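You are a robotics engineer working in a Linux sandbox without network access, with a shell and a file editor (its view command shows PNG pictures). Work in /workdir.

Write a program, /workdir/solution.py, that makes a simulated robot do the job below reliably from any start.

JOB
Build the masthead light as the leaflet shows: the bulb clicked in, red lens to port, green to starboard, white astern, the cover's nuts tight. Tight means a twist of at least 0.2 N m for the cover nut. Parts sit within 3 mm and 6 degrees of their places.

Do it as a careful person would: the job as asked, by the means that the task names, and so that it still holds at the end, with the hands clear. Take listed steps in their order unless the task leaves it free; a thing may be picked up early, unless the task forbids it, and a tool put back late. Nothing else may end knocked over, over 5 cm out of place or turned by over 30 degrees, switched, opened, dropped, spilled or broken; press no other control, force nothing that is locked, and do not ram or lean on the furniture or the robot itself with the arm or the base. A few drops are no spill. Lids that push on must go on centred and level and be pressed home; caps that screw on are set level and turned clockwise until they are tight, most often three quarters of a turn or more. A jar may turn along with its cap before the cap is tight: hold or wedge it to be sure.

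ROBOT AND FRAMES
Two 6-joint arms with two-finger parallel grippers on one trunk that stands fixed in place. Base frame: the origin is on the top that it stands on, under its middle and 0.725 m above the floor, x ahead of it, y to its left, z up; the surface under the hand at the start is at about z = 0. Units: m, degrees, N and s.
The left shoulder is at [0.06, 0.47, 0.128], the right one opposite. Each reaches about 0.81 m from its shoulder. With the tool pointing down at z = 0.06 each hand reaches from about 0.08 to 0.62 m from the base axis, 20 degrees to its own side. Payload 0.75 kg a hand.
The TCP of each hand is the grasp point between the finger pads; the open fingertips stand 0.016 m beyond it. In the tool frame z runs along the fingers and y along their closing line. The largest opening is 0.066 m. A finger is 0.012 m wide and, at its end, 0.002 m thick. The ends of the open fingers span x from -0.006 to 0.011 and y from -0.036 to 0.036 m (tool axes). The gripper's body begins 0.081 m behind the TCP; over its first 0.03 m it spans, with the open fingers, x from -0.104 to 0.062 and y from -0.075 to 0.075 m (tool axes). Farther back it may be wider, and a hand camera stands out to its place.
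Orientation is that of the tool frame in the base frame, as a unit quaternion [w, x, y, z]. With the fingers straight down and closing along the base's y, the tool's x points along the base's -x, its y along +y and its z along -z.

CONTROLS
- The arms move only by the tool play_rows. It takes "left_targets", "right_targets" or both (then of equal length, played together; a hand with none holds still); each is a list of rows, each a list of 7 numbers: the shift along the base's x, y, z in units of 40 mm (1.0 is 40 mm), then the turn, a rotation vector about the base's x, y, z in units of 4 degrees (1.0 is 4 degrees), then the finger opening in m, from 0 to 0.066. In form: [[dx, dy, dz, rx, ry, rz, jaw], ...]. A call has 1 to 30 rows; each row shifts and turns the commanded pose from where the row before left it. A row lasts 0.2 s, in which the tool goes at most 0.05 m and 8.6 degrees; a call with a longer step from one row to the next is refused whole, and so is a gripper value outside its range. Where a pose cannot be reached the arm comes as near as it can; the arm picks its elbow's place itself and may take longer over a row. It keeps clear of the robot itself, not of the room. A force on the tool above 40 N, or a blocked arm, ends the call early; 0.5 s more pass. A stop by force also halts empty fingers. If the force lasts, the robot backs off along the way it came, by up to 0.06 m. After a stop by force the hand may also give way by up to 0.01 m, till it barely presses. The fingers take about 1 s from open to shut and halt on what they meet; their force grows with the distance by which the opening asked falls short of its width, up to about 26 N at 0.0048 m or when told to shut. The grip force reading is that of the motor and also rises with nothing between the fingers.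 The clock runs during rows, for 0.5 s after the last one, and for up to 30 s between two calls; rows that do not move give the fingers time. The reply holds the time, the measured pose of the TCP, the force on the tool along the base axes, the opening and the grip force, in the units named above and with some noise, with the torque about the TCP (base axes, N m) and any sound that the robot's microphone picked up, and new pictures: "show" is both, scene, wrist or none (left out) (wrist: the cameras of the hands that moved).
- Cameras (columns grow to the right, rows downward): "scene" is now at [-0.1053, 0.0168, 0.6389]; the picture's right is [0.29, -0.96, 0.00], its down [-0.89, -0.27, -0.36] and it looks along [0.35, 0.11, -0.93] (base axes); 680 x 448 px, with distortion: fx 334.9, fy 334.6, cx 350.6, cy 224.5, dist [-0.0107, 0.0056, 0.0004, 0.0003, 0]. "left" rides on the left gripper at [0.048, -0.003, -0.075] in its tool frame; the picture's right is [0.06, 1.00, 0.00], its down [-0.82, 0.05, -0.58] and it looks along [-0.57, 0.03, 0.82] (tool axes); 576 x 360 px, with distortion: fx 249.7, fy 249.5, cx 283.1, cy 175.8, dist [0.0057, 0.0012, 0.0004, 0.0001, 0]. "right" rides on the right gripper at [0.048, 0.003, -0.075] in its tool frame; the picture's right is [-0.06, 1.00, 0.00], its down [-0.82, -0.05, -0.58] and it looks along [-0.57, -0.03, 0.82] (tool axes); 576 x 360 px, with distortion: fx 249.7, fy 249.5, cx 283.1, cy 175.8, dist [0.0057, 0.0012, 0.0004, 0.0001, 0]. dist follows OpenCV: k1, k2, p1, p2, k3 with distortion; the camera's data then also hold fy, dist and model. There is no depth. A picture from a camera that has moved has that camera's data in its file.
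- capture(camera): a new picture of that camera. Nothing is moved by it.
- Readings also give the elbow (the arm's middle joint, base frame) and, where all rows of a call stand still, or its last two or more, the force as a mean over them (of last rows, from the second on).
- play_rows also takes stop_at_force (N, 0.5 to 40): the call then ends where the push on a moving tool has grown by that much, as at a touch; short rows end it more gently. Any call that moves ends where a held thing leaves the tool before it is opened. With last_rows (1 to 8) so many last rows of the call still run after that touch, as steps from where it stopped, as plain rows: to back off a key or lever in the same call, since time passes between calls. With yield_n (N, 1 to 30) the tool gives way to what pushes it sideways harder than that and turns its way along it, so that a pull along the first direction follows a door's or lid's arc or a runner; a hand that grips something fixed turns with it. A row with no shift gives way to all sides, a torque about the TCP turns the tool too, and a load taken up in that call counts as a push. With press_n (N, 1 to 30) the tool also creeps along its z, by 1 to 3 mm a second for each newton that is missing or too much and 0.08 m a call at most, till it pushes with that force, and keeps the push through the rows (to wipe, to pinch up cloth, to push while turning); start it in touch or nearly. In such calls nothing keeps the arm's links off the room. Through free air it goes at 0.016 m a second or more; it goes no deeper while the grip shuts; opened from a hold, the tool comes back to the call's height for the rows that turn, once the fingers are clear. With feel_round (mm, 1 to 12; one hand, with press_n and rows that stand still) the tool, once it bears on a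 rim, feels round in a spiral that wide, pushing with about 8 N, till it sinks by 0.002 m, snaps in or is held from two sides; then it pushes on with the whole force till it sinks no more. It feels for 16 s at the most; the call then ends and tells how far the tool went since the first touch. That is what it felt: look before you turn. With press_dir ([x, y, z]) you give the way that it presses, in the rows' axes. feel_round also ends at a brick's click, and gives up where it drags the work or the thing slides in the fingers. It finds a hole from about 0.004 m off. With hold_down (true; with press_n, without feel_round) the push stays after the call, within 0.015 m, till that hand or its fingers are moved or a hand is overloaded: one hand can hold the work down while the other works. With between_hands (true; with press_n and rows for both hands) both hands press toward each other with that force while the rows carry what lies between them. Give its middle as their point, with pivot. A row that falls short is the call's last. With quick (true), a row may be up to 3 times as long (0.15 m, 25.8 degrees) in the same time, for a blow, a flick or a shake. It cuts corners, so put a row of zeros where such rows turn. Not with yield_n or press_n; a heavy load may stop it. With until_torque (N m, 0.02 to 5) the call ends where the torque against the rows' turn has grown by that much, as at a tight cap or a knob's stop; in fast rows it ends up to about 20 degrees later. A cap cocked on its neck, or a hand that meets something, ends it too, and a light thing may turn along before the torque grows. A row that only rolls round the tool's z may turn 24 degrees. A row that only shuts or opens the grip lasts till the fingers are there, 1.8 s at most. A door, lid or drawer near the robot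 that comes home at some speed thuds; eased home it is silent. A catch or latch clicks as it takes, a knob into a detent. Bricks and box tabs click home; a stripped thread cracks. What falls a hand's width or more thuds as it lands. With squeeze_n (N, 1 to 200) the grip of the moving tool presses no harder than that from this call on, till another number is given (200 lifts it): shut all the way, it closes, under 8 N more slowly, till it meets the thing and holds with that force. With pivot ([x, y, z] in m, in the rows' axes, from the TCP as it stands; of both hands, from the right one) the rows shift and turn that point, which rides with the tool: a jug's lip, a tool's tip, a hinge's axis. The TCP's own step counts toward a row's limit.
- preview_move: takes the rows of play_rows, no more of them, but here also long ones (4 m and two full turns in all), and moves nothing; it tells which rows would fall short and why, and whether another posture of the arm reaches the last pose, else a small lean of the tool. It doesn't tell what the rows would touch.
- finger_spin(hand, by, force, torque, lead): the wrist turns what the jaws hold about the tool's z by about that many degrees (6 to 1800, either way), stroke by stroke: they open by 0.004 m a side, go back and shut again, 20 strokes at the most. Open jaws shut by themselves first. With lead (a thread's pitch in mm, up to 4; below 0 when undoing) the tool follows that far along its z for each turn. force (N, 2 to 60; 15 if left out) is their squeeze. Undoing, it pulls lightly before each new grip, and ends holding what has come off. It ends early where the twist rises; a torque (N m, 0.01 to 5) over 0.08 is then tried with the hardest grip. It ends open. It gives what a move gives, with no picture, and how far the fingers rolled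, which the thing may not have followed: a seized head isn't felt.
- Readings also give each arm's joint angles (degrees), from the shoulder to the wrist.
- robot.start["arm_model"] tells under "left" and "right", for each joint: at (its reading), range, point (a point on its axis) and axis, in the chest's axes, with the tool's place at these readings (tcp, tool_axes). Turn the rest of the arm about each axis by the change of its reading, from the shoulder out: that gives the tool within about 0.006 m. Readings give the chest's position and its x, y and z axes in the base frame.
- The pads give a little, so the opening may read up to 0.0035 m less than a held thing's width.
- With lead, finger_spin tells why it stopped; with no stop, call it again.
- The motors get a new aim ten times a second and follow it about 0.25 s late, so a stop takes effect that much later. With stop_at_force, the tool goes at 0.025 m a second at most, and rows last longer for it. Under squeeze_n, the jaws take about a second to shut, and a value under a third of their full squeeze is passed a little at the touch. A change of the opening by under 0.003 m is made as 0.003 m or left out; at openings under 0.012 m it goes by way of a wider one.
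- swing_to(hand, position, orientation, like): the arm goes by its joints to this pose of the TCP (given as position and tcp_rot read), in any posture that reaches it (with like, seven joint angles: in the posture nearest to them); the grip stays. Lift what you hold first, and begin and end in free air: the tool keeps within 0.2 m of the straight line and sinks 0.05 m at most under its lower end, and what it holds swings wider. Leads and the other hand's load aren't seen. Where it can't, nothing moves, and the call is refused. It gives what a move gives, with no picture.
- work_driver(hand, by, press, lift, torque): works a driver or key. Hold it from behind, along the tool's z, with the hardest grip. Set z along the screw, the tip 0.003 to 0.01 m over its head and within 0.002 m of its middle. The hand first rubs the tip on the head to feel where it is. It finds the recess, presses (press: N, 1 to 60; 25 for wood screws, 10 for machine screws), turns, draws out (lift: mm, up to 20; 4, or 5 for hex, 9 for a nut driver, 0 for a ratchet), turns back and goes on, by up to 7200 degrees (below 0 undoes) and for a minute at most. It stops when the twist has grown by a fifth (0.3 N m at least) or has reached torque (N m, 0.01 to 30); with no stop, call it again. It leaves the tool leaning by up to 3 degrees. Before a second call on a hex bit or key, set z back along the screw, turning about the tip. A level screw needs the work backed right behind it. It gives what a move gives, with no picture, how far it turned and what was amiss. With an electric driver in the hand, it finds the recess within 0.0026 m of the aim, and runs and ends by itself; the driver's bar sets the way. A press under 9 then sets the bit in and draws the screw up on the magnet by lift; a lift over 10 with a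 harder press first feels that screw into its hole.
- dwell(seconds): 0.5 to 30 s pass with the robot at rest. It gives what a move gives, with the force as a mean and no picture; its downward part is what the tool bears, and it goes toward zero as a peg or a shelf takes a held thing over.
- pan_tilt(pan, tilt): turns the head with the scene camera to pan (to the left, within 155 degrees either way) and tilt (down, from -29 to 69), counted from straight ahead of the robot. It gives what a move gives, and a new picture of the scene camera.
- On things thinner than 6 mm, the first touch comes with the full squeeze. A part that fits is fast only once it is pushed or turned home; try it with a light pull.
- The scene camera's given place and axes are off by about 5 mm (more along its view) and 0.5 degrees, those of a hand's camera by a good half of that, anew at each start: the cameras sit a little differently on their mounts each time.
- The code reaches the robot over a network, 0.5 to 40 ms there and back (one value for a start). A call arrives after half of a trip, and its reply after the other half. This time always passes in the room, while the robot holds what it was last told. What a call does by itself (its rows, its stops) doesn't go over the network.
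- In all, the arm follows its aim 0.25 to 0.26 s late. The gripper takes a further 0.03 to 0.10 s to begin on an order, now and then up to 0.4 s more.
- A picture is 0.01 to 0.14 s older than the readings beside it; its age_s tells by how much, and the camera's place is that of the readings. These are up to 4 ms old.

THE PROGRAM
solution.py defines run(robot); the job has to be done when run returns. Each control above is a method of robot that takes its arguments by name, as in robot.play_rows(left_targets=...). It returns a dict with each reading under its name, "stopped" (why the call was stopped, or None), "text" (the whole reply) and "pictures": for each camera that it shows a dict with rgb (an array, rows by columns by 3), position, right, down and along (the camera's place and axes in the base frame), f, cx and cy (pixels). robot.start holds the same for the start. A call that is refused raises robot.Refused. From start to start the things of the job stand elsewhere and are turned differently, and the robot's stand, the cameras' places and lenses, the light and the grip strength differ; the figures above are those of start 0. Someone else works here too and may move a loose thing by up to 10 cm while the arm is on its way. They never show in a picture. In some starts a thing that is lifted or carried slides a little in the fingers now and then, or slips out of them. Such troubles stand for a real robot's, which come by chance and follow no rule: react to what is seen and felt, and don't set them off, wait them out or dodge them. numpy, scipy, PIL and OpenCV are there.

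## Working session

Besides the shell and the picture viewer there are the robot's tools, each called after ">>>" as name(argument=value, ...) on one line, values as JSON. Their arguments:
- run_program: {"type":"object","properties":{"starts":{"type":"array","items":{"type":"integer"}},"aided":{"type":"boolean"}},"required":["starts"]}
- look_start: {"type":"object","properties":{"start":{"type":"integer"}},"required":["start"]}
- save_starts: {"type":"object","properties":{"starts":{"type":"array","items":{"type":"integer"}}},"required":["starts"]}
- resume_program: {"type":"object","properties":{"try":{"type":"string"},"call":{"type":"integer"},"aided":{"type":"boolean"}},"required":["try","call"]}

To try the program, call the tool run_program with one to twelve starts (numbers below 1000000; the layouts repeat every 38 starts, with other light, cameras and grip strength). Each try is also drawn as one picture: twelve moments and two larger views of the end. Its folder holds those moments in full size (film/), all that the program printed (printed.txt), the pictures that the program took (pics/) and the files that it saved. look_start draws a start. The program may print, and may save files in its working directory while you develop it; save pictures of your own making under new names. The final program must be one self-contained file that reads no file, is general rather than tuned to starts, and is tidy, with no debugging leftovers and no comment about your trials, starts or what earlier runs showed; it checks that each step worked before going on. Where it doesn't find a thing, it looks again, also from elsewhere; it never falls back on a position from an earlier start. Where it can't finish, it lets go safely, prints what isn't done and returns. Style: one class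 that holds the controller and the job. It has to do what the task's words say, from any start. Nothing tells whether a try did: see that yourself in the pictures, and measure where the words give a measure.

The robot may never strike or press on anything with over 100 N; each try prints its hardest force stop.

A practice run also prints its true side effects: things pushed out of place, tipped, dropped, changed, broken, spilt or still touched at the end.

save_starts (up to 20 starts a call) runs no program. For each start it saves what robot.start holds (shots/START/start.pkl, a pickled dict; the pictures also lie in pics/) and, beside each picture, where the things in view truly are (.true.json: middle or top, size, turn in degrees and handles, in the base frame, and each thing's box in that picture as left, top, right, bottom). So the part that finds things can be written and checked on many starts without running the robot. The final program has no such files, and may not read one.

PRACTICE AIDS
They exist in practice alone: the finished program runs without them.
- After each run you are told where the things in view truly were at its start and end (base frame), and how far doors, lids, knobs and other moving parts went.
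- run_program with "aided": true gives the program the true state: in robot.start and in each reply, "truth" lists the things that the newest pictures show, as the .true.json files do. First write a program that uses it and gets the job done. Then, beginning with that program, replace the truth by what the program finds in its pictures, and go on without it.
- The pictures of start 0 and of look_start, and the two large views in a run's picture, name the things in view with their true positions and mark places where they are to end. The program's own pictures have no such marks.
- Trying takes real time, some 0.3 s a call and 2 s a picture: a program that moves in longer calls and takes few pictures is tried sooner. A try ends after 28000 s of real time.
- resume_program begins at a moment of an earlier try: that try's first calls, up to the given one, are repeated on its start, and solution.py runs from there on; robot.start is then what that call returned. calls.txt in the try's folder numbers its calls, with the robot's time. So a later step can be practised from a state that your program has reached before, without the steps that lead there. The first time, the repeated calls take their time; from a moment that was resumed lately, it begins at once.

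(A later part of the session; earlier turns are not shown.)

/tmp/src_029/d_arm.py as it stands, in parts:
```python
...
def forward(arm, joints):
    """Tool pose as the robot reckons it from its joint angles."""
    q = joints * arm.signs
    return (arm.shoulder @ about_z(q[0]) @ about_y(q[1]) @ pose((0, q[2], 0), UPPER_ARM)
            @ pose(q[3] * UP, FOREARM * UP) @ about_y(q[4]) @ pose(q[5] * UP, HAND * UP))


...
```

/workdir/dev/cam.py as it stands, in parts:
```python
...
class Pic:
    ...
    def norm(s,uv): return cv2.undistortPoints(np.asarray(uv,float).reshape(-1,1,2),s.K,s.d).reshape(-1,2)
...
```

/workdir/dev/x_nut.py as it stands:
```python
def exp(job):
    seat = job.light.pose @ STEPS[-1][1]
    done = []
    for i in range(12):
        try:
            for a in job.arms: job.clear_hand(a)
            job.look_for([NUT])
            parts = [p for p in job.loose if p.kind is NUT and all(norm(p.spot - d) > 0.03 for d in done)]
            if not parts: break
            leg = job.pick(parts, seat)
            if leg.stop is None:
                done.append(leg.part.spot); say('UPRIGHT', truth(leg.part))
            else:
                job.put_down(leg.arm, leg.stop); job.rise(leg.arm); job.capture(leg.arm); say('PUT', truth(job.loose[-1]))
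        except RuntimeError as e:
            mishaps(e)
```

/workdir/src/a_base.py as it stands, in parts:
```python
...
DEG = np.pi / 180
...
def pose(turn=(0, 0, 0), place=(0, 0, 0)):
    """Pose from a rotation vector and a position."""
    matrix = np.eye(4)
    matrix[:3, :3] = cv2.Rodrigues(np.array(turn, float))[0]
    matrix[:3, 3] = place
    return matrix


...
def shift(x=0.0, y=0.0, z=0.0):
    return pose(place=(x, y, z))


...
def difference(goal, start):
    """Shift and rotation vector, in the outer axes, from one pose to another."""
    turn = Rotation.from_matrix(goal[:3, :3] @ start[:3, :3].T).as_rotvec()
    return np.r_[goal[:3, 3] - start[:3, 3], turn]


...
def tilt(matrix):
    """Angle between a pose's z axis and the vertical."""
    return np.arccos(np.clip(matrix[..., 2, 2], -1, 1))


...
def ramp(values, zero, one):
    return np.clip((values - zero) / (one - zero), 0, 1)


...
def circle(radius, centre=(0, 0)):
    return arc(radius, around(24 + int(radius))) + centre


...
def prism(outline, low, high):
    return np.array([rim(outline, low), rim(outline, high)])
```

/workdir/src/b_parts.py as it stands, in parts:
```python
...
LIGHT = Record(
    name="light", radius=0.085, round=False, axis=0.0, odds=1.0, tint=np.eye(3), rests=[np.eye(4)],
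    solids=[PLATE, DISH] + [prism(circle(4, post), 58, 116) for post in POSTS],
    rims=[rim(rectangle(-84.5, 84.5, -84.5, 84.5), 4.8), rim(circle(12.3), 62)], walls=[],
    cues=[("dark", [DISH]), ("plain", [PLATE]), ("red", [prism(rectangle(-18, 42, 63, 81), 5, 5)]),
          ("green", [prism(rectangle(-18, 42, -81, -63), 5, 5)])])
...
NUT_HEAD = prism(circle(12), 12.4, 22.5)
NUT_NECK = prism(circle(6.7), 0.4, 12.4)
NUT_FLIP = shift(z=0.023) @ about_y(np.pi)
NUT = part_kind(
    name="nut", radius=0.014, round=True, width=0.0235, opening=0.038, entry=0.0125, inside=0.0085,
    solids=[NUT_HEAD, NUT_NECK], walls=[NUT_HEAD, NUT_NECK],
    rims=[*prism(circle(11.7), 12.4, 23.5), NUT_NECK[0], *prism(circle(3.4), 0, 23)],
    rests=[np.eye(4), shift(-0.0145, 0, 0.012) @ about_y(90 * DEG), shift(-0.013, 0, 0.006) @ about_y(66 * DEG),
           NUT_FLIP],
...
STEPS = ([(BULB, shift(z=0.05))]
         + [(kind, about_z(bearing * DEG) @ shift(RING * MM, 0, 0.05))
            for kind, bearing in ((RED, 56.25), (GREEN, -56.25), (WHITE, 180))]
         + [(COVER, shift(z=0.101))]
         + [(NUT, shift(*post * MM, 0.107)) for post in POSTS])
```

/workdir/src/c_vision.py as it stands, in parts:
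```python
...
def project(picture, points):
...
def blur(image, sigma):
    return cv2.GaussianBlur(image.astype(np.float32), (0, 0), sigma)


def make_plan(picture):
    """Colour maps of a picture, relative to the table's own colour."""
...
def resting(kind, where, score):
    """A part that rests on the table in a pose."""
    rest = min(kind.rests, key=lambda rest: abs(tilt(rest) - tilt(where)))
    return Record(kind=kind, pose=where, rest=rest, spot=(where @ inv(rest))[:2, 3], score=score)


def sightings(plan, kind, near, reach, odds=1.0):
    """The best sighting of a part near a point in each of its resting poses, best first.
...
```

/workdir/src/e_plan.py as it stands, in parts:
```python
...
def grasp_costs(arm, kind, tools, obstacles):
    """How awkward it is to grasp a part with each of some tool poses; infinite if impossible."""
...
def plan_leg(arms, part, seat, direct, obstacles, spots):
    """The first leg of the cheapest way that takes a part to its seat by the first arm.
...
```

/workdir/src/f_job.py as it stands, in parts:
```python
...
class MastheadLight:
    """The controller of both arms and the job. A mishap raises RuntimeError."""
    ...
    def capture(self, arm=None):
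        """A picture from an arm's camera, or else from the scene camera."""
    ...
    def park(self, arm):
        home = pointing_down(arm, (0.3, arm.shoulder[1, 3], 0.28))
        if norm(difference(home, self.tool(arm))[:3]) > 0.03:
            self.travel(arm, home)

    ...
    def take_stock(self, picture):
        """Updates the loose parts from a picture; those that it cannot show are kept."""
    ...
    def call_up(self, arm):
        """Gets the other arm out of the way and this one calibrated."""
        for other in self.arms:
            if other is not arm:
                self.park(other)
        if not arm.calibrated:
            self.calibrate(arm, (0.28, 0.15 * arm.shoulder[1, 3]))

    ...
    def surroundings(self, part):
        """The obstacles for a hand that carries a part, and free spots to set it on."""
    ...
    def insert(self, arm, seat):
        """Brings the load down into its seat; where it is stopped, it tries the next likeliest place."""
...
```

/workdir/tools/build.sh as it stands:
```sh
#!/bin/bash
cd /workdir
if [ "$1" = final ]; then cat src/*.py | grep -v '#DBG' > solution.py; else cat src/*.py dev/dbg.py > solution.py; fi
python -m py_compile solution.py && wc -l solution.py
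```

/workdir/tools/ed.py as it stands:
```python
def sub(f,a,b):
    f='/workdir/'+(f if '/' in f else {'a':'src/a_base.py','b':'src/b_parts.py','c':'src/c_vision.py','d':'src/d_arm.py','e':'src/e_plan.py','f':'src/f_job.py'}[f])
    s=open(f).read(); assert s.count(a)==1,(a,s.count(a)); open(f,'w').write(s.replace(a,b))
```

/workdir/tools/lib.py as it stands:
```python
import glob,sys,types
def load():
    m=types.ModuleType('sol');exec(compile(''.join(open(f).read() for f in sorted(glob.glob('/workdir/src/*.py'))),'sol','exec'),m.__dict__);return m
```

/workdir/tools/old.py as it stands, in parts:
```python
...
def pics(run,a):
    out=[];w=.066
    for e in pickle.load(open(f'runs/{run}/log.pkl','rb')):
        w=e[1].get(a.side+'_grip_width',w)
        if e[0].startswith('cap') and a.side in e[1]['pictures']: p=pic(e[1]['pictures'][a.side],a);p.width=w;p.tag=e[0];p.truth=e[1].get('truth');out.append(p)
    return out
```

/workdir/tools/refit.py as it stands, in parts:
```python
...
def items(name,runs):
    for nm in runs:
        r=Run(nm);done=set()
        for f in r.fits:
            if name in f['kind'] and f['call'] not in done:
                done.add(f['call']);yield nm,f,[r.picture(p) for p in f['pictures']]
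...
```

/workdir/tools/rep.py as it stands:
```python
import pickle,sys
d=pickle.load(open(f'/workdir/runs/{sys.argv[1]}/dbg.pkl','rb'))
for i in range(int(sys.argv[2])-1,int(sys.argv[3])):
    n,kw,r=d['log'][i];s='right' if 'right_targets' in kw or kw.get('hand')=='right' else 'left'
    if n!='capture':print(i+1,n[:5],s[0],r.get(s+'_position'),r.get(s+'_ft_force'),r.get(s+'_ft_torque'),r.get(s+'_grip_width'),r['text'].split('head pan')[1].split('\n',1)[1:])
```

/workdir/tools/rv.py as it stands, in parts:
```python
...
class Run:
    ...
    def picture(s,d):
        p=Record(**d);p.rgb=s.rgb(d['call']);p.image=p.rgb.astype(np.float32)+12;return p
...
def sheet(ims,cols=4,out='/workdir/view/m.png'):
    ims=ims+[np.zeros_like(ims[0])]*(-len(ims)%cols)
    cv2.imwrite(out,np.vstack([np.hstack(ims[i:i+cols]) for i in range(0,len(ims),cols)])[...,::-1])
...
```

```bash
cd /workdir; grep -vE "stock [^n]|  lower" runs/030_start30/trace.txt | grep -vE "settle \[[0-9., ]{1,22}\]" | cut -c1-190
```

```text
   6   523 stock nut [(0.8, 0, [108.0, 142.0]), (0.58, 90, [484.0, -66.0]), (0.58, 90, [456.0, 76.0]), (0.56, 0, [276.0, -128.0]), (0.53, 66, [166.0, 180.0]), (0.46, 66, [366.0, -36.0]), (0.
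   9   523 leg nut left cost 0.02 grasp (108.0 142.0 23.0 y100.0 t180.0) stop None
  13   541 inspect nut score 0.91 support 0.85 (109.9 144.5 23.0 y180.0 t180.0) T [115, 140, 12] y-58.0 t180 foot 0.0
  13   541 leg nut left cost inf grasp (103.0 144.5 1.1 y0.0 t50.0) stop None
  13   541 MISHAP the nut cannot be gripped where it is [('green lens', [0.428, 0.222, 0.009], 113.0, 90), ('white lens', [0.489, -0.131, 0.012], -99.0, 90), ('led bulb', [0.292, 0.166, 0.01
  18   550 stock nut [(0.58, 90, [484.0, -66.0]), (0.58, 90, [456.0, 76.0]), (0.56, 0, [276.0, -128.0]), (0.53, 66, [166.0, 180.0]), (0.45, 66, [368.0, -36.0])]
  21   550 leg nut right cost 2.04 grasp (276.0 -128.0 23.0 y-120.0 t180.0) stop (140.0 20.0 0.0 y30.0 t0.0)
  25   569 inspect nut score 0.89 support 0.81 (276.6 -127.8 23.0 y180.0 t180.0) T [281, -129, 12] y-166.0 t180 foot 0.0
  26   569 leg nut right cost 8.22 grasp (282.9 -127.8 18.1 y180.0 t135.0) stop (167.2 -72.6 12.0 y120.0 t90.0)
  32   579 inspect nut score 0.92 support 0.80 (276.2 -126.7 23.0 y180.0 t180.0) T [281, -129, 12] y-166.0 t180 foot 0.0
  35   583 inspect nut score 0.92 support 0.61 (276.1 -126.8 23.0 y180.0 t180.0) T [281, -129, 12] y-166.0 t180 foot 0.0
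  39   602 grip 0.0234 [ 0.33  0.53 -0.7  -0.17 -0.31  0.07]
  40   602 load support 0.55 0.78 [ 1.98 -0.34 -3.02  0.45 -0.88  0.97] (276.7 -127.3 26.4 y179.6 t178.7) T [281, -130, 12] y-166.0 t180 foot 0.0
  46   615 load support 0.72 0.84 [-0.    0.   -0.48 -0.    0.   -0.  ] (167.8 -73.2 86.4 y-15.0 t90.2) T [164, -61, 85] y22.0 t92 foot 0.069
  51   621   bears [1.19 1.92 2.11] want -4.0 [-4.6, -7.5, 11.0] T [165, -57, 13] y25.0 t92 foot -0.003
  60   631 PUT T [165, -57, 12] y31.0 t90 foot -0.003
  64   639 stock nut [(0.58, 66, [160.0, -54.0]), (0.58, 90, [456.0, 76.0]), (0.58, 90, [484.0, -66.0]), (0.53, 66, [166.0, 180.0]), (0.45, 66, [368.0, -36.0])]
  67   639 leg nut right cost 3.31 grasp (167.8 -54.0 18.6 y-0.0 t134.0) stop (160.0 -60.0 0.0 y-120.0 t0.0)
  72   663 inspect nut score 0.30 support 0.74 (171.6 -68.9 6.0 y109.6 t66.0) T [165, -57, 12] y31.0 t90 foot -0.003
  73   663 left hand would fall short: row 8, 9 (row 8: the arm would meet the other arm; short by 0.069 m and 6.0 degrees; another posture of the arm reaches the last pose)
  73   663 leg nut left cost 3.16 grasp (165.3 -51.2 20.7 y109.6 t154.0) stop (180.0 200.0 0.0 y90.0 t0.0)
  82   699 inspect nut score 0.81 support 0.80 (168.1 -63.3 12.0 y121.1 t90.0) T [165, -57, 12] y31.0 t90 foot -0.003
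  83   699 right hand would fall short: row 8, 9 (row 8: the arm would meet the other arm; short by 0.077 m and 14.0 degrees; no clear posture reaches the last pose from here; it does with t
  83   699 leg nut right cost 4.00 grasp (156.8 -44.6 18.9 y-58.9 t140.0) stop (180.0 200.0 0.0 y90.0 t0.0)
  91   733 inspect nut score 0.90 support 0.64 (167.8 -65.7 12.0 y124.2 t90.0) T [165, -57, 12] y31.0 t90 foot -0.003
  93   755 inspect nut score 0.90 support 0.64 (168.0 -65.9 12.0 y121.9 t90.0) T [165, -57, 12] y31.0 t90 foot -0.003
  97   781 grip 0.0234 [-1.05  0.14  0.87 -0.02 -0.15  0.07]
  98   781 load support 0.69 0.73 [ 0.16  0.08  0.   -0.   -0.    0.  ] (167.4 -66.0 11.5 y96.6 t89.9) T [165, -57, 12] y31.0 t90 foot -0.003
 104   791 load support 0.56 0.71 [ 0.    0.   -0.52  0.    0.    0.  ] (180.8 198.6 68.6 y90.1 t0.3) T [186, 196, 79] y75.0 t1 foot 0.068
 110   798   bears [0.37 1.69 0.15] want -7.0 [-1.9, -6.6, 7.1] T [185, 199, 12] y75.0 t1 foot 0.0
 117   805 PUT T [184, 200, 12] y76.0 t0 foot 0.0
 120   811 stock nut [(0.72, 0, [178.0, 204.0]), (0.58, 90, [484.0, -66.0]), (0.58, 90, [456.0, 76.0]), (0.46, 66, [368.0, -36.0])]
 123   811 leg nut left cost 0.04 grasp (178.0 204.0 23.0 y80.0 t180.0) stop None
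 127   830 inspect nut score 0.91 support 0.83 (178.6 204.7 0.0 y0.0 t0.0) T [184, 200, 12] y76.0 t0 foot 0.0
 130   833 inspect nut score 0.91 support 0.76 (178.3 204.5 0.0 y0.0 t0.0) T [184, 200, 12] y76.0 t0 foot 0.0
 134   840 grip 0.0238 [-0.48  0.53  0.17 -0.16 -0.06 -0.23]
 135   840 load support 0.64 0.85 [-0.26 -0.61 -1.98  0.21 -1.9  -0.  ] (178.1 205.1 1.7 y-0.0 t2.0) T [184, 200, 12] y76.0 t0 foot 0.0
 135   840 UPRIGHT T [184, 200, 12] y76.0 t0 foot 0.0
 144   852 stock nut [(0.73, 0, [178.0, 204.0]), (0.58, 90, [484.0, -66.0]), (0.58, 90, [456.0, 76.0]), (0.46, 66, [366.0, -36.0])]
 149   870 inspect nut score 0.64 support 0.47 (464.3 82.6 6.0 y-1.9 t66.0) T [184, 200, 12] y76.0 t0 foot 0.0
 150   870 leg nut left cost 7.41 grasp (476.2 82.2 21.1 y178.1 t156.0) stop (127.4 27.2 12.0 y-30.0 t90.0)
 154   896 inspect nut score 0.54 support 0.28 (461.3 90.7 12.0 y-160.0 t90.0) T [184, 200, 12] y76.0 t0 foot 0.0
 154   896 MISHAP the nut is not where it was seen [('green lens', [0.428, 0.222, 0.009], 113.0, 90), ('white lens', [0.489, -0.131, 0.012], -99.0, 90), ('led bulb', [0.292, 0.166, 0.011], 9
 159   923 stock nut [(0.73, 0, [178.0, 204.0]), (0.58, 90, [484.0, -66.0]), (0.58, 90, [456.0, 76.0]), (0.46, 66, [366.0, -36.0])]
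 164   940 inspect nut score 0.64 support 0.48 (464.2 78.3 6.0 y-1.1 t66.0) T [184, 200, 12] y76.0 t0 foot 0.0
 165   940 leg nut left cost 7.41 grasp (476.0 78.1 21.1 y178.9 t156.0) stop (127.4 27.2 12.0 y-30.0 t90.0)
 169   966 inspect nut score 0.55 support 0.24 (459.5 59.0 12.0 y97.0 t90.0) T [184, 200, 12] y76.0 t0 foot 0.0
 169   966 MISHAP the nut is not where it was seen [('green lens', [0.428, 0.222, 0.009], 113.0, 90), ('white lens', [0.489, -0.131, 0.012], -99.0, 90), ('led bulb', [0.292, 0.166, 0.011], 9
 174   990 stock nut [(0.71, 0, [178.0, 204.0]), (0.58, 90, [484.0, -66.0]), (0.57, 90, [456.0, 76.0]), (0.46, 66, [366.0, -36.0])]
 179  1006 inspect nut score 0.64 support 0.48 (463.7 78.8 6.0 y-3.4 t66.0) T [184, 200, 12] y76.0 t0 foot 0.0
 180  1006 leg nut left cost 7.41 grasp (475.6 78.1 21.1 y176.6 t156.0) stop (127.4 27.2 12.0 y-30.0 t90.0)
 184  1032 inspect nut score 0.54 support 0.29 (451.4 84.8 12.0 y-44.8 t90.0) T [184, 200, 12] y76.0 t0 foot 0.0
 184  1032 MISHAP the nut is not where it was seen [('green lens', [0.428, 0.222, 0.009], 113.0, 90), ('white lens', [0.489, -0.131, 0.012], -99.0, 90), ('led bulb', [0.292, 0.166, 0.011], 9
 184  1032 Traceback (most recent call last):
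  File "solution.py", line 1491, in exp
    leg = job.pick(parts, seat)
  File "solution.py", line 1128, in pick
    if self.inspect(arm, part):
       ~~~~~~~~~~~~^^^^^^^^^^^
  File "solution.py", line 1085, in inspect
    raise RuntimeError(f"the {part.kind.name} is not where it was seen")
RuntimeError: the nut is not where it was seen

During handling of the above exception, another exception occurred:

Traceback (most recent call last):
  File "solution.py", line 1478, in run
    try: exp(job)
         ~~~^^^^^
  File "solution.py", line 1497, in exp
    mishaps(e)
    ~~~~~~~^^^
  File "solution.py", line 1450, in mishaps
    if D.bad >= MAX_MISHAPS: raise KeyError('enough')
                             ^^^^^^^^^^^^^^^^^^^^^^^^
KeyError: 'enough'
```

```bash
cd /workdir; grep -h "inspect bulb" runs/02[5-9]*/trace.txt | awk '{print $8, $10}' | sort | awk '{printf "%s/%s ", $1,$2}' | cut -c1-900; echo; cat > /tmp/crop.py <<'E'
import sys;sys.path.insert(0,'/workdir/tools')
from rv import *
ims=[]
for n,after in (('029_start30',270),('029_start27',275),('029_start31',265),('029_start26',255),('027_start34',730)):
    r=Run(n);c=max(k for k,v in r.pics.items() if not v['arm'] and (k<740))
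    p=r.picture(r.pics[c]);pl=make_plan(p)
    for t in r.log[c-1][2]['truth']:
        if 'nut' in t['name'] and t['tilt']>8:
            G=sightings(pl,NUT,np.array(t['centre'][:2]),.02);print(n,c,t['tilt'],[(round(tilt(g.pose)/DEG),round(float(g.score),2)) for g in G])
            u=project(p,np.array(t['centre']));k=330/90
            ims.append(cv2.warpAffine(p.rgb,np.array([[k,0,165-k*u[0]],[0,k,165-k*u[1]]]),(330,330),flags=cv2.INTER_CUBIC))
    if n=='029_start30':
        for s in ((.456,.076),(.366,-.036),(.166,.18)):
            u=project(p,np.array([*s,.01]));ims.append(cv2.warpAffine(p.rgb,np.array([[k,0,165-k*u[0]],[0,k,165-k*u[1]]]),(330,330),flags=cv2.INTER_CUBIC))
sheet(ims)
E
python /tmp/crop.py
```

```text
0.30/1 0.33/1 0.44/1 0.46/1 0.49/0 0.49/1 0.52/0 0.52/0 0.52/0 0.54/0 0.55/0 0.56/0 0.57/0 0.57/0 0.58/0 0.58/0 0.59/0 0.60/0 0.60/0 0.61/0 0.61/0 0.61/0 0.62/0 0.62/0 0.62/0 0.63/0 0.63/0 0.63/0 0.63/0 0.63/0 0.63/0 0.63/0 0.64/0 0.65/0 0.65/1 0.66/0 0.66/0 0.66/0 0.67/0 0.67/0 0.68/0 0.68/0 0.68/0 0.68/0 0.69/0 0.69/0 0.70/0 0.70/0 0.70/0 0.70/1 0.70/1 0.70/1 0.71/0 0.71/0 0.71/1 0.72/1 0.73/0 0.73/1 0.73/1 0.73/1 0.74/0 0.74/0 0.75/0 0.75/0 0.75/0 0.75/0 0.75/1 0.75/1 0.76/0 0.76/1 0.77/0 0.77/0 0.77/0 0.77/0 0.78/0 0.78/0 0.78/1 0.80/0 0.81/0 0.81/1 0.82/0 0.82/0 0.82/0 0.83/0 0.85/0 0.85/0 0.85/0 0.86/0 0.86/1 0.87/0 0.88/1 0.89/0 0.90/0 

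029_start30 280 180 [(66, 0.77), (90, 0.77), (180, 0.74), (0, 0.58)]
029_start30 280 180 [(66, 0.84), (90, 0.83), (180, 0.83), (0, 0.79)]
029_start30 280 66 [(90, 0.55), (66, 0.53), (180, 0.51), (0, 0.45)]
029_start27 288 90 [(66, 0.79), (90, 0.79), (180, 0.76), (0, 0.55)]
029_start31 276 180 [(180, 0.87), (90, 0.86), (66, 0.86), (0, 0.84)]
029_start26 266 180 [(66, 0.83), (90, 0.83), (180, 0.82), (0, 0.77)]
027_start34 736 90 [(90, 0.85), (66, 0.84), (180, 0.79), (0, 0.74)]
```

View /workdir/view/m.png

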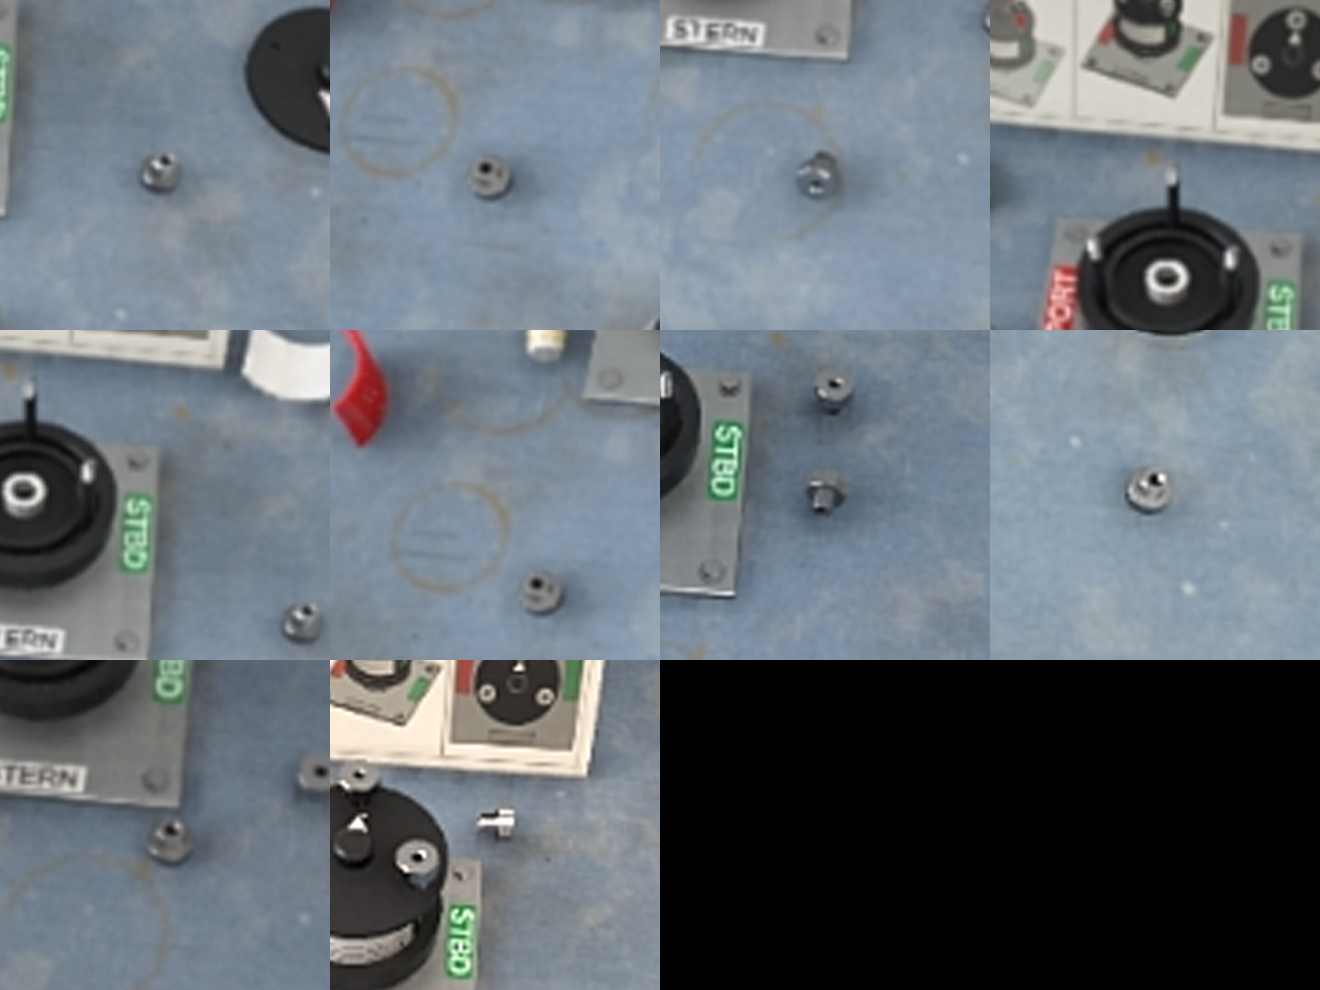

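```bash
cd /workdir; cat > /tmp/e.py <<'E'
import sys;sys.path.insert(0,'tools')
from ed import sub
sub('c','''"bright": level / 0.8, "dark": -level / 0.3,''','''"bright": level / 0.8, "dark": -level / 0.3, "shiny": ramp(blur(abs(level - blur(level, 1.5)), 1), 0.02, 0.08),''')
sub('b','''fallen=[("plain", [NUT_HEAD, NUT_NECK])], odds=0.72,''','''fallen=[("plain", [NUT_HEAD, NUT_NECK]), ("shiny", [NUT_HEAD, NUT_NECK])], odds=0.85,''')
sub('b','(-45, -20, 0, 20, 45), 2.5, NUT_FLIP','(-45, -20, 0, 20, 45), 2.8, NUT_FLIP')
sub('f','''        poses = [forward(arm, joints) for joints in np.linspace''','''        self.make_room(arm)
        poses = [forward(arm, joints) for joints in np.linspace''')
sub('f','''    def call_up(self, arm):
        """Gets the other arm out of the way and this one calibrated."""
        for other in self.arms:
            if other is not arm:
                self.park(other)
''','''    def call_up(self, arm):
        """Gets the other arm out of the way and this one calibrated."""
        self.make_room(arm)
''')
sub('f','''    # Finding things
''','''    def make_room(self, arm=None):
        """Parks the arms, except for a given one."""
        for other in self.arms:
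            if other is not arm:
                self.park(other)

    # Finding things
''')
sub('f','''        for arm in self.arms:
            self.park(arm)
        self.take_stock(self.capture())''','''        self.make_room()
        self.take_stock(self.capture())''')
sub('f','''            self.phantoms.append(part)
            raise RuntimeError(f"the {part.kind.name} is not where it was seen")
        moved = difference(seen.pose, part.pose)
        vars(part).update(vars(seen))
''','''            self.phantoms.append(part)
            raise RuntimeError(f"the {part.kind.name} is not where it was seen")
        moved = difference(seen.pose, part.pose)
        vars(part).update(vars(seen), first_seen=part.first_seen)
''')
sub('f','norm(other.spot - part.spot) < 0.01 for other in self.phantoms','norm(other.first_seen - part.spot) < 0.01 for other in self.phantoms')
sub('c','''    return Record(kind=kind, pose=where, rest=rest, spot=(where @ inv(rest))[:2, 3], score=score)
''','''    spot = (where @ inv(rest))[:2, 3]
    return Record(kind=kind, pose=where, rest=rest, spot=spot, first_seen=spot, score=score)
''')
E
python /tmp/e.py; cat > /tmp/t3.py <<'E'
import sys;sys.path.insert(0,'/workdir/tools')
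from rv import *
S.say=lambda *a:print('  ',*a) if a[1]=='nut' else None
for n in ('029_start30','029_start27','029_start31','029_start26','027_start34'):
    r=Run(n);c=max(k for k,v in r.pics.items() if not v['arm'] and (k<740));p=r.picture(r.pics[c])
    j=MastheadLight.__new__(MastheadLight);j.arms=[Record(load=None,**a) for a in r.arms];j.light=Record(kind=LIGHT,pose=r.light,spot=r.light[:2,3]);j.loose,j.phantoms=[],[]
    j.fitted=[Record(kind=k,pose=r.light@s) for k,s in STEPS[:7]] if '027' in n else []
    print(n,[(t['centre'],t['tilt']) for t in r.log[c-1][2]['truth'] if 'nut' in t['name']]);j.take_stock(p)
    if n=='029_start30':
        part=next(q for q in j.loose if q.kind is NUT and norm(q.spot-(.11,.145))<.02);vars(part).update(vars(resting(NUT,shift(.11,.1445)@NUT_FLIP,.9)))
        ob,sp=j.surroundings(part);t=time.time();l=plan_leg(j.arms,part,r.light@STEPS[-1][1],True,ob,sp);print(l.cost,time.time()-t,sp,[(q.kind.name,q.spot) for q in j.loose]);print(grasp_costs(j.arms[0],NUT,part.pose@NUT.grasps,ob)[-90:].reshape(18,5).T)
E
python /tmp/t3.py
```

```text
029_start30 [([0.281, -0.129, 0.012], 180), ([0.115, 0.14, 0.012], 180), ([0.165, -0.021, 0.011], 66)]
   stock nut [(0.8, 0, [108.0, 142.0]), (0.57, 0, [276.0, -128.0]), (0.45, 0, [164.0, -20.0])]
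8.670390550967092 0.9097425937652588 [array([0.13, 0.03]), array([ 0.15, -0.08]), array([0.18, 0.2 ]), array([0.36, 0.3 ])] [('cover', array([ 0.36, -0.24])), ('red lens', array([0.23, 0.26])), ('green lens', array([0.4 , 0.22])), ('bulb', array([0.27, 0.16])), ('white lens', array([ 0.47, -0.12])), ('nut', array([0.11, 0.14])), ('nut', array([ 0.28, -0.13])), ('nut', array([ 0.16, -0.02]))]
[[ inf 4.83  inf  inf  inf  inf  inf  inf 0.97 0.9  4.74  inf  inf 4.57  inf  inf 1.66 4.72]
 [0.45 0.48 0.51 0.52 0.49  inf 0.47 0.49 0.48 0.45 0.42  inf  inf 0.3  0.3  0.34 0.38 0.42]
 [0.07 0.09 0.1  0.11 0.13  inf 0.13 0.11 0.1  0.08 0.07 0.06 0.04 0.03 0.02 0.03 0.04 0.06]
 [0.48 0.47 0.45 0.43  inf  inf  inf 0.46 0.48 0.5  0.51 0.51 0.49 0.42 0.29 0.4  0.47 0.48]
 [0.97 1.11  inf  inf  inf  inf  inf 0.86 0.9  0.95 1.   1.08  inf  inf  inf  inf  inf 1.04]]
029_start27 [([0.443, -0.036, 0.012], 0), ([0.115, -0.154, 0.012], 0), ([0.364, -0.034, 0.012], 90)]
   stock nut [(0.91, 0, [114.0, -154.0]), (0.85, 0, [442.0, -34.0]), (0.57, 0, [-64.0, 148.0]), (0.55, 0, [360.0, -38.0])]
029_start31 [([0.29, 0.223, 0.012], 0), ([0.359, 0.221, 0.012], 0), ([0.157, -0.146, 0.012], 180)]
   stock nut [(0.85, 0, [160.0, -142.0]), (0.77, 0, [364.0, 224.0]), (0.72, 0, [298.0, 228.0])]
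029_start26 [([0.402, -0.07, 0.012], 0), ([0.263, -0.06, 0.012], 0), ([0.221, 0.018, 0.012], 180)]
   stock nut [(0.86, 0, [256.0, -64.0]), (0.85, 0, [394.0, -74.0]), (0.77, 0, [212.0, 14.0])]
027_start34 [([0.371, 0.05, 0.118], 0), ([0.44, -0.042, 0.012], 90), ([0.312, 0.011, 0.118], 0)]
   stock nut [(0.74, 0, [440.0, -42.0]), (0.45, 66, [500.0, -108.0])]
```

```bash
cd /workdir; cat > /tmp/e.py <<'E'
import sys;sys.path.insert(0,'tools')
from ed import sub
sub('b','''("shiny", [NUT_HEAD, NUT_NECK])]''','''("shiny", [prism(circle(13), 0, 25)])]''')
sub('c','ramp(blur(abs(level - blur(level, 1.5)), 1), 0.02, 0.08)','ramp(abs(level - blur(level, 2)), 0.015, 0.05)')
E
python /tmp/crop.py; python /tmp/e.py; python /tmp/crop.py; python /tmp/t3.py | grep stock; python tools/t_nut.py | sort -k4,4n | awk '$4!=0 || $12!=0 || $10<0.7'
```

```text
029_start30 280 180 [(180, 0.63), (66, 0.62), (90, 0.61), (0, 0.58)]
029_start30 280 180 [(0, 0.79), (180, 0.69), (66, 0.68), (90, 0.68)]
029_start30 280 66 [(0, 0.45), (66, 0.4), (90, 0.39), (180, 0.38)]
029_start27 288 90 [(66, 0.62), (90, 0.62), (180, 0.61), (0, 0.55)]
029_start31 276 180 [(0, 0.84), (66, 0.73), (180, 0.73), (90, 0.72)]
029_start26 266 180 [(0, 0.77), (180, 0.67), (66, 0.66), (90, 0.66)]
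027_start34 736 90 [(0, 0.74), (90, 0.71), (66, 0.71), (180, 0.65)]
029_start30 280 180 [(66, 0.63), (90, 0.62), (180, 0.6), (0, 0.58)]
029_start30 280 180 [(0, 0.79), (66, 0.68), (90, 0.68), (180, 0.66)]
029_start30 280 66 [(0, 0.45), (90, 0.43), (66, 0.42), (180, 0.4)]
029_start27 288 90 [(66, 0.61), (90, 0.6), (180, 0.55), (0, 0.55)]
029_start31 276 180 [(0, 0.84), (90, 0.72), (66, 0.71), (180, 0.67)]
029_start26 266 180 [(0, 0.77), (66, 0.62), (90, 0.62), (180, 0.59)]
027_start34 736 90 [(0, 0.74), (90, 0.7), (66, 0.69), (180, 0.6)]
   stock nut [(0.8, 0, [108.0, 142.0]), (0.57, 0, [276.0, -128.0]), (0.45, 0, [164.0, -20.0])]
   stock nut [(0.91, 0, [114.0, -154.0]), (0.85, 0, [442.0, -34.0]), (0.57, 0, [-64.0, 148.0]), (0.55, 0, [360.0, -38.0]), (0.5, 90, [552.0, -50.0])]
   stock nut [(0.85, 0, [160.0, -142.0]), (0.77, 0, [364.0, 224.0]), (0.72, 0, [298.0, 228.0]), (0.45, 66, [498.0, 244.0])]
   stock nut [(0.86, 0, [256.0, -64.0]), (0.85, 0, [394.0, -74.0]), (0.77, 0, [212.0, 14.0])]
   stock nut [(0.74, 0, [440.0, -42.0]), (0.47, 90, [498.0, -104.0])]
028_start8 673 tilt -1 yaw 117.0 score 0.30 supp 0.06 rest 0 0 0.6
028_start14 412 tilt 0 yaw 24.0 score 0.93 supp 0.67 rest 0 0 17.0
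029_start30 356 tilt 66 yaw -125.0 score 0.51 supp 0.83 rest 66 167 15.6
029_start30 360 tilt 66 yaw -125.0 score 0.49 supp 0.69 rest 66 166 19.8
029_start30 366 tilt 66 yaw -125.0 score 0.54 supp 0.68 rest 66 166 16.5
027_start34 741 tilt 90 yaw -175.0 score 0.70 supp 0.64 rest 90 -85 15.9
027_start34 743 tilt 90 yaw -175.0 score 0.62 supp 0.76 rest 90 -84 16.5
027_start34 762 tilt 90 yaw -177.0 score 0.69 supp 0.62 rest 90 -85 14.3
027_start34 765 tilt 90 yaw -177.0 score 0.66 supp 0.70 rest 90 -87 14.1
027_start34 785 tilt 90 yaw -179.0 score 0.67 supp 0.78 rest 90 -92 16.2
027_start34 787 tilt 90 yaw -179.0 score 0.64 supp 0.85 rest 90 -90 16.3
029_start27 327 tilt 90 yaw 80.0 score 0.70 supp 0.80 rest 90 -13 14.4
029_start27 331 tilt 90 yaw 80.0 score 0.70 supp 0.72 rest 90 -11 14.0
029_start27 337 tilt 90 yaw 80.0 score 0.68 supp 0.77 rest 90 -9 17.3
029_start26 299 tilt 180 yaw -108.0 score 0.68 supp 0.80 rest 180 0 1.9
029_start30 322 tilt 180 yaw -166.0 score 0.76 supp 0.83 rest 180 0 1.8
029_start30 326 tilt 180 yaw -166.0 score 0.78 supp 0.91 rest 180 0 2.1
029_start30 332 tilt 180 yaw -166.0 score 0.71 supp 0.81 rest 180 0 1.6
029_start30 339 tilt 180 yaw -58.0 score 0.72 supp 0.81 rest 180 0 1.4
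029_start30 343 tilt 180 yaw -58.0 score 0.78 supp 0.86 rest 180 0 1.3
029_start30 349 tilt 180 yaw -58.0 score 0.73 supp 0.81 rest 180 0 1.4
029_start31 312 tilt 180 yaw 63.0 score 0.74 supp 0.89 rest 180 0 1.7
029_start31 316 tilt 180 yaw 63.0 score 0.71 supp 0.84 rest 180 0 1.9
029_start31 322 tilt 180 yaw 63.0 score 0.70 supp 0.80 rest 180 0 1.9
```

```bash
cd /workdir; cat > /tmp/e.py <<'E'
import sys;sys.path.insert(0,'tools')
from ed import sub
sub('b',' odds=0.85,','')
sub('b',' odds=1.0,','')
sub('b',' odds=0.96,','')
sub('b',' odds=odds,','')
sub('c',', kind.odds)',')')
sub('c','''def sightings(plan, kind, near, reach, odds=1.0):
    """The best sighting of a part near a point in each of its resting poses, best first.

    odds weighs those in which it has fallen.
    """''','''def sightings(plan, kind, near, reach):
    """The best sighting of a part near a point in each of its resting poses, best first."""''')
sub('c','score * odds','score - 0.03')
E
python /tmp/e.py; python tools/exp.py 029_start30 dev/x_nut.py
```

```text
(no output)
```

>>> resume_program(try="029_start30", call=366, aided=true)

```text
start 30: the program ran to its end; ended at 1269 s after 330 calls; force stops 0; side effects: none; picture: runs/031_start30/film.png
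truly, at the start (base frame, m): red lens middle [0.238, 0.258, 0.025], turned -75.0 degrees; green lens middle [0.401, 0.203, 0.025], turned 32.0 degrees; white lens middle [0.438, -0.094, 0.025], turned -14.0 degrees; light cover middle [0.376, -0.244, 0.01], turned 83.0 degrees; led bulb middle [0.328, 0.166, 0.022], turned 36.0 degrees; cover nut middle [0.236, -0.105, 0.012], turned -44.0 degrees; cover nut middle [0.172, 0.121, 0.012], turned -171.0 degrees; cover nut middle [0.18, -0.031, 0.012], turned 166.0 degrees; bulb block middle [0.378, 0.37, 0.007], turned -90.0 degrees; leaflet middle [0.589, 0.131, 0.133], turned -91.0 degrees
truly, at the end (base frame, m): red lens middle [0.233, 0.267, 0.025], turned -79.0 degrees; green lens middle [0.428, 0.222, 0.009], turned 113.0 degrees; white lens middle [0.489, -0.131, 0.012], turned -99.0 degrees; light cover middle [0.366, -0.245, 0.01], turned 84.0 degrees; led bulb middle [0.292, 0.166, 0.011], turned 97.0 degrees; cover nut middle [0.167, -0.061, 0.012], turned 164.0 degrees; cover nut middle [0.168, 0.181, 0.012], turned -105.0 degrees; cover nut middle [0.165, -0.022, 0.011], turned -125.0 degrees; liner cup middle [0.248, -0.47, 0.033], turned -90.0 degrees; bulb block middle [0.378, 0.37, 0.007], turned -90.0 degrees; catch pot middle [0.328, -0.63, 0.043], turned -90.0 degrees; leaflet middle [0.595, -0.67, 0.133], turned -90.0 degrees
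```

```bash
cd /workdir; grep -vE "stock [^n]|  lower|settle" runs/031_start30/trace.txt | cut -c1-150
```

```text
   6   523 stock nut [(0.79, 0, [108.0, 142.0]), (0.58, 66, [276.0, -126.0]), (0.46, 0, [164.0, -20.0])]
   9   523 leg nut left cost 0.02 grasp (108.0 142.0 23.0 y100.0 t180.0) stop None
  13   540 inspect nut score 0.75 support 0.84 (110.6 144.4 23.0 y180.0 t180.0) T [115, 140, 12] y-58.0 t180 foot 0.0
  14   540 leg nut left cost 8.67 grasp (117.0 144.4 18.4 y-0.0 t135.0) stop (165.5 200.0 12.0 y0.0 t90.0)
  20   552 inspect nut score 0.55 support 0.71 (108.2 143.9 23.0 y180.0 t180.0) T [115, 140, 12] y-58.0 t180 foot 0.0
  23   556 inspect nut score 0.41 support 0.61 (107.8 143.6 23.0 y180.0 t180.0) T [115, 140, 12] y-58.0 t180 foot 0.0
  27   573 grip 0.0241 [ 1.02 -0.06  0.41  0.44 -0.16 -0.01]
  28   573 load support 0.77 0.81 [-1.96  0.46  0.    0.   -0.    0.  ] (107.6 143.1 24.0 y179.9 t179.7) T [115, 139, 12] y-58.0 t180 foot 0.0
  34   584 load support 0.78 0.81 [-0.   -0.   -0.18  0.    0.    0.  ] (164.7 198.3 83.6 y-134.3 t90.4) T [181, 194, 85] y-90.0 t90 foot 0.067
  40   591   bears [ 0.69 -0.34 -0.83] want -4.0 [-2.2, 2.2, 9.4] T [184, 194, 12] y-90.0 t90 foot -0.005
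  47   598 PUT T [184, 197, 12] y-90.0 t90 foot -0.006
  51   606 stock nut [(0.6, 66, [276.0, -128.0]), (0.58, 66, [182.0, 202.0])]
  53   606 leg nut right cost 3.35 grasp (278.0 -133.4 20.7 y-70.0 t154.0) stop (160.0 -60.0 0.0 y-90.0 t0.0)
  57   628 inspect nut score 0.52 support 0.83 (276.8 -127.9 23.0 y180.0 t180.0) T [281, -129, 12] y-166.0 t180 foot 0.0
  58   628 leg nut right cost 8.05 grasp (283.2 -127.9 18.4 y-0.0 t135.0) stop (167.2 -72.6 12.0 y120.0 t90.0)
  64   638 inspect nut score 0.30 support 0.69 (276.7 -126.1 23.0 y180.0 t180.0) T [281, -129, 12] y-166.0 t180 foot 0.0
  67   653 inspect nut score 0.37 support 0.63 (274.6 -127.1 23.0 y180.0 t180.0) T [281, -129, 12] y-166.0 t180 foot 0.0
  71   674 grip 0.0234 [ 0.31 -1.72  0.88 -0.21  0.08 -0.28]
  72   674 load support 0.66 0.81 [-0.28  1.58 -0.   -0.   -0.   -0.  ] (274.0 -128.8 23.7 y179.9 t179.9) T [281, -131, 12] y-166.0 t180 foot 0.0
  79   689 load support 0.60 0.76 [ 0.   0.  -0.3  0.  -0.   0. ] (169.0 -73.5 83.5 y2.9 t90.2) T [168, -64, 85] y31.0 t90 foot 0.07
  87   698   bears [ 0.67  2.64 -1.49] want -7.0 [-3.5, -7.1, 11.0] T [167, -60, 12] y34.0 t89 foot -0.003
  95   706 PUT T [167, -60, 12] y30.0 t90 foot -0.003
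  98   711 stock nut [(0.69, 66, [162.0, -58.0]), (0.59, 90, [180.0, 202.0])]
 100   711 leg nut right cost 3.29 grasp (169.0 -58.0 19.8 y180.0 t144.0) stop (170.0 142.0 0.0 y90.0 t0.0)
 104   729 inspect nut score 0.64 support 0.70 (170.6 -67.2 12.0 y118.5 t90.0) T [167, -60, 12] y30.0 t90 foot -0.003
 109   754 leg nut left cost 4.00 grasp (160.1 -47.9 18.9 y118.5 t140.0) stop (170.0 142.0 0.0 y90.0 t0.0)
 113   760 inspect nut score 0.56 support 0.82 (168.9 -66.5 12.0 y120.8 t90.0) T [167, -60, 12] y30.0 t90 foot -0.003
 116   779 inspect nut score 0.39 support 0.67 (168.0 -67.1 12.0 y117.1 t90.0) T [167, -60, 12] y30.0 t90 foot -0.003
 124   806 grip 0.0234 [ 0.84 -0.18  0.32 -0.26 -0.6  -0.09]
 125   806 load support 0.58 0.69 [-1.26  0.3  -0.    0.   -0.   -0.  ] (168.9 -67.5 12.5 y-143.1 t90.0) T [167, -60, 12] y28.0 t90 foot -0.003
 131   816 load support 0.56 0.80 [ 1.06  0.07 -3.32 -0.06 -2.   -0.16] (171.1 138.5 69.3 y90.3 t2.6) T [175, 136, 79] y75.0 t0 foot 0.068
 134   820 blocked [16.2, 17.3] [ -1.3    5.62 -16.1    2.57  -0.89   0.55]
 134   820 MISHAP something is in the left hand's way [('green lens', [0.428, 0.222, 0.009], 113.0, 90), ('white lens', [0.489, -0.131, 0.012], -99.0,
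 140   829 load support 0.77 0.87 [ 0.   -0.    0.11  0.    0.   -0.  ] (167.9 -67.7 85.2 y-100.3 t90.3) T [167, -62, 84] y35.0 t88 foot 0.068
 147   837   bears [ 0.49 -2.06  2.08] want -7.0 [-1.1, 7.4, 11.7] T [168, -64, 12] y34.0 t88 foot -0.004
 156   849 stock nut [(0.71, 66, [164.0, -60.0]), (0.59, 90, [180.0, 202.0])]
 158   849 leg nut right cost 3.29 grasp (171.0 -60.0 19.8 y180.0 t144.0) stop (170.0 142.0 0.0 y90.0 t0.0)
 162   866 inspect nut score 0.65 support 0.67 (168.4 -72.4 12.0 y116.0 t90.0) T [168, -64, 12] y27.0 t90 foot -0.003
 163   866 leg nut right cost 4.05 grasp (158.8 -52.8 18.9 y-64.0 t140.0) stop (160.0 -60.0 0.0 y180.0 t0.0)
 169   896 inspect nut score 0.70 support 0.64 (169.5 -72.1 12.0 y118.6 t90.0) T [168, -64, 12] y27.0 t90 foot -0.003
 172   918 inspect nut score 0.57 support 0.66 (169.4 -72.8 12.0 y117.8 t90.0) T [168, -64, 12] y27.0 t90 foot -0.003
 177   944 grip 0.0234 [-0.45  0.09  0.35 -0.17  0.14 -0.11]
 178   944 load support 0.74 0.74 [ 0.55 -0.56 -0.   -0.    0.   -0.  ] (169.5 -73.1 12.1 y145.4 t89.9) T [167, -64, 12] y27.0 t90 foot -0.003
 184   954 load support 0.62 0.75 [ 0.  -0.   0.8  0.   0.   0. ] (160.8 -60.2 66.2 y179.9 t0.5) T [167, -62, 78] y165.0 t1 foot 0.066
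 190   961   bears [ 0.04  0.37 -0.43] want -7.0 [-1.0, -5.4, 11.1] T [166, -62, 12] y164.0 t0 foot 0.0
 197   968 PUT T [166, -62, 12] y164.0 t0 foot 0.0
 201   977 stock nut [(0.88, 0, [162.0, -60.0]), (0.58, 90, [180.0, 200.0])]
 203   977 leg nut left cost 0.02 grasp (162.0 -60.0 23.0 y100.0 t180.0) stop None
 207   996 inspect nut score 0.93 support 0.86 (163.2 -57.9 0.0 y0.0 t0.0) T [166, -62, 12] y164.0 t0 foot 0.0
 210   999 inspect nut score 0.93 support 0.88 (163.2 -57.5 0.0 y0.0 t0.0) T [166, -62, 12] y164.0 t0 foot 0.0
 214  1006 grip 0.0238 [-0.07  0.07  1.04 -0.03  0.33  0.08]
 215  1006 load support 0.75 0.84 [-0.84  0.04 -0.    0.   -0.   -0.  ] (163.8 -57.7 -0.4 y0.1 t0.1) T [167, -61, 12] y164.0 t0 foot 0.0
 215  1006 UPRIGHT T [167, -61, 12] y164.0 t0 foot 0.0
 224  1018 stock nut [(0.87, 0, [162.0, -58.0]), (0.58, 90, [180.0, 200.0])]
 228  1034 inspect nut score 0.65 support 0.77 (167.6 198.9 12.0 y4.1 t90.0) T [184, 197, 12] y-90.0 t90 foot -0.006
 229  1034 leg nut left cost 6.18 grasp (184.6 200.1 21.0 y-175.9 t180.0) stop (180.0 214.5 12.0 y-90.0 t90.0)
 233  1055 inspect nut score 0.65 support 0.76 (166.9 201.9 12.0 y0.4 t90.0) T [184, 197, 12] y-90.0 t90 foot -0.006
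 236  1072 inspect nut score 0.60 support 0.68 (167.6 201.8 12.0 y1.9 t90.0) T [184, 197, 12] y-90.0 t90 foot -0.006
 240  1091 grip 0.0234 [-0.62 -0.1  -0.1   0.08  0.07  0.  ]
 241  1091 load support 0.63 0.78 [-0.17  0.36  0.    0.   -0.    0.  ] (167.6 202.2 12.0 y-140.5 t90.0) T [184, 198, 12] y-89.0 t90 foot -0.006
 247  1101 load support 0.62 0.78 [ 0.   -0.   -0.06 -0.   -0.   -0.  ] (181.1 214.9 81.6 y-120.1 t89.7) T [186, 200, 82] y178.0 t90 foot 0.064
 254  1108   bears [ 0.6  -1.89 -2.44] want -7.0 [-0.5, 1.2, 16.2] T [186, 198, 12] y180.0 t90 foot -0.006
 261  1115 PUT T [186, 198, 12] y180.0 t90 foot -0.006
 264  1120 stock nut [(0.87, 0, [162.0, -58.0]), (0.54, 66, [184.0, 202.0])]
 265  1120 leg nut left cost 3.54 grasp (188.2 202.0 21.2 y-0.0 t164.0) stop (180.0 200.0 0.0 y90.0 t0.0)
 270  1141 inspect nut score 0.60 support 0.81 (180.3 214.6 12.0 y-90.7 t90.0) T [186, 198, 12] y180.0 t90 foot -0.006
 271  1141 leg nut left cost 3.76 grasp (180.0 192.7 18.9 y89.3 t140.0) stop (164.0 186.0 0.0 y30.0 t0.0)
 277  1167 inspect nut score 0.70 support 0.62 (181.8 214.9 12.0 y-89.8 t90.0) T [186, 198, 12] y180.0 t90 foot -0.006
 280  1182 inspect nut score 0.57 support 0.81 (180.8 215.2 12.0 y-89.8 t90.0) T [186, 198, 12] y180.0 t90 foot -0.006
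 285  1203 grip 0.0234 [ 0.66  0.5  -0.01 -0.17 -0.01  0.14]
 286  1203 load support 0.76 0.74 [-0.65 -0.68  0.    0.   -0.    0.  ] (180.7 215.3 11.7 y-136.6 t89.9) T [186, 198, 12] y180.0 t90 foot -0.006
 292  1214 load support 0.73 0.77 [ 0.    0.    0.15  0.   -0.    0.  ] (163.7 184.2 67.4 y30.1 t0.6) T [166, 179, 78] y-105.0 t1 foot 0.067
 298  1222   bears [0.39 0.44 0.95] want -4.0 [-2.0, 3.7, 14.5] T [167, 181, 12] y-105.0 t0 foot 0.0
 305  1228 PUT T [167, 181, 12] y-105.0 t0 foot 0.0
 308  1232 stock nut [(0.87, 0, [162.0, -58.0]), (0.76, 0, [164.0, 184.0])]
 309  1232 leg nut left cost 0.02 grasp (164.0 184.0 23.0 y100.0 t180.0) stop None
 313  1247 inspect nut score 0.91 support 0.84 (162.3 185.5 0.0 y0.0 t0.0) T [167, 181, 12] y-105.0 t0 foot 0.0
 316  1250 inspect nut score 0.92 support 0.75 (162.3 185.4 0.0 y0.0 t0.0) T [167, 181, 12] y-105.0 t0 foot 0.0
 320  1256 grip 0.0238 [ 0.12 -0.07  0.7   0.12  0.35  0.17]
 321  1256 load support 0.71 0.88 [-0.67  0.29  0.   -0.    0.   -0.  ] (162.9 185.4 -0.2 y-0.0 t0.1) T [168, 181, 12] y-105.0 t0 foot 0.0
 321  1256 UPRIGHT T [168, 181, 12] y-105.0 t0 foot 0.0
 330  1268 stock nut [(0.87, 0, [162.0, -58.0]), (0.75, 0, [164.0, 186.0])]
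```

```bash
cd /workdir; python tools/rep.py 031_start30 129 136 | cut -c1-330
```

```text
129 swing l [0.1693, 0.1299, 0.1841] [-1.3, 2.7, 0.1] [0.15, -0.04, 0.04] 0.0234 []
130 play_ l [0.1685, 0.1283, 0.0831] [-1.0, 3.4, 1.7] [0.23, 0.09, 0.05] 0.0234 []
132 play_ l [0.1693, 0.1249, 0.0364] [-1.1, 7.7, 26.5] [-3.39, 0.18, 0.03] 0.0234 []
133 play_ l [0.1687, 0.1256, 0.0379] [-2.5, 12.1, 31.1] [-4.48, 0.13, -0.05] 0.0234 []
134 play_ l [0.169, 0.1258, 0.0378] [-2.1, 13.5, 32.8] [-4.74, 0.33, -0.02] 0.0234 []
135 play_ l [0.1694, 0.1259, 0.0586] [0.4, -4.1, -4.7] [-0.07, 0.07, -0.03] 0.0234 []
136 play_ l [0.1685, 0.1269, 0.1811] [-0.2, 0.0, -5.3] [-0.23, 0.07, -0.01] 0.0234 []
```

```bash
cd /workdir; tools/build.sh; cat > tools/sum.sh <<'E'
#!/bin/bash
for d in /workdir/runs/$1*; do echo "== $(basename $d)"; t=$d/trace.txt; grep -E "MISHAP|second look|blocked|Error|fall short" $t | cut -c1-170; echo -n "seated: "; grep -E "seated support" $t | awk '{printf "%s ", $5}'; echo -n " tight: "; grep -E " tight " $t | awk '{printf "%s ", $4}'; echo -n " entries: "; grep -c " entry " $t | tr '\n' ' '; echo -n " legs: "; grep -c " grip " $t | tr '\n' ' '; echo -n " min inspect: "; grep " inspect " $t | sed -E 's/.*inspect (.*) score (\S+) support (\S+).*/\3 \1/' | sort | head -2 | tr '\n' ' '; echo; done
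E
chmod +x tools/sum.sh
```

```text
1470 solution.py
```

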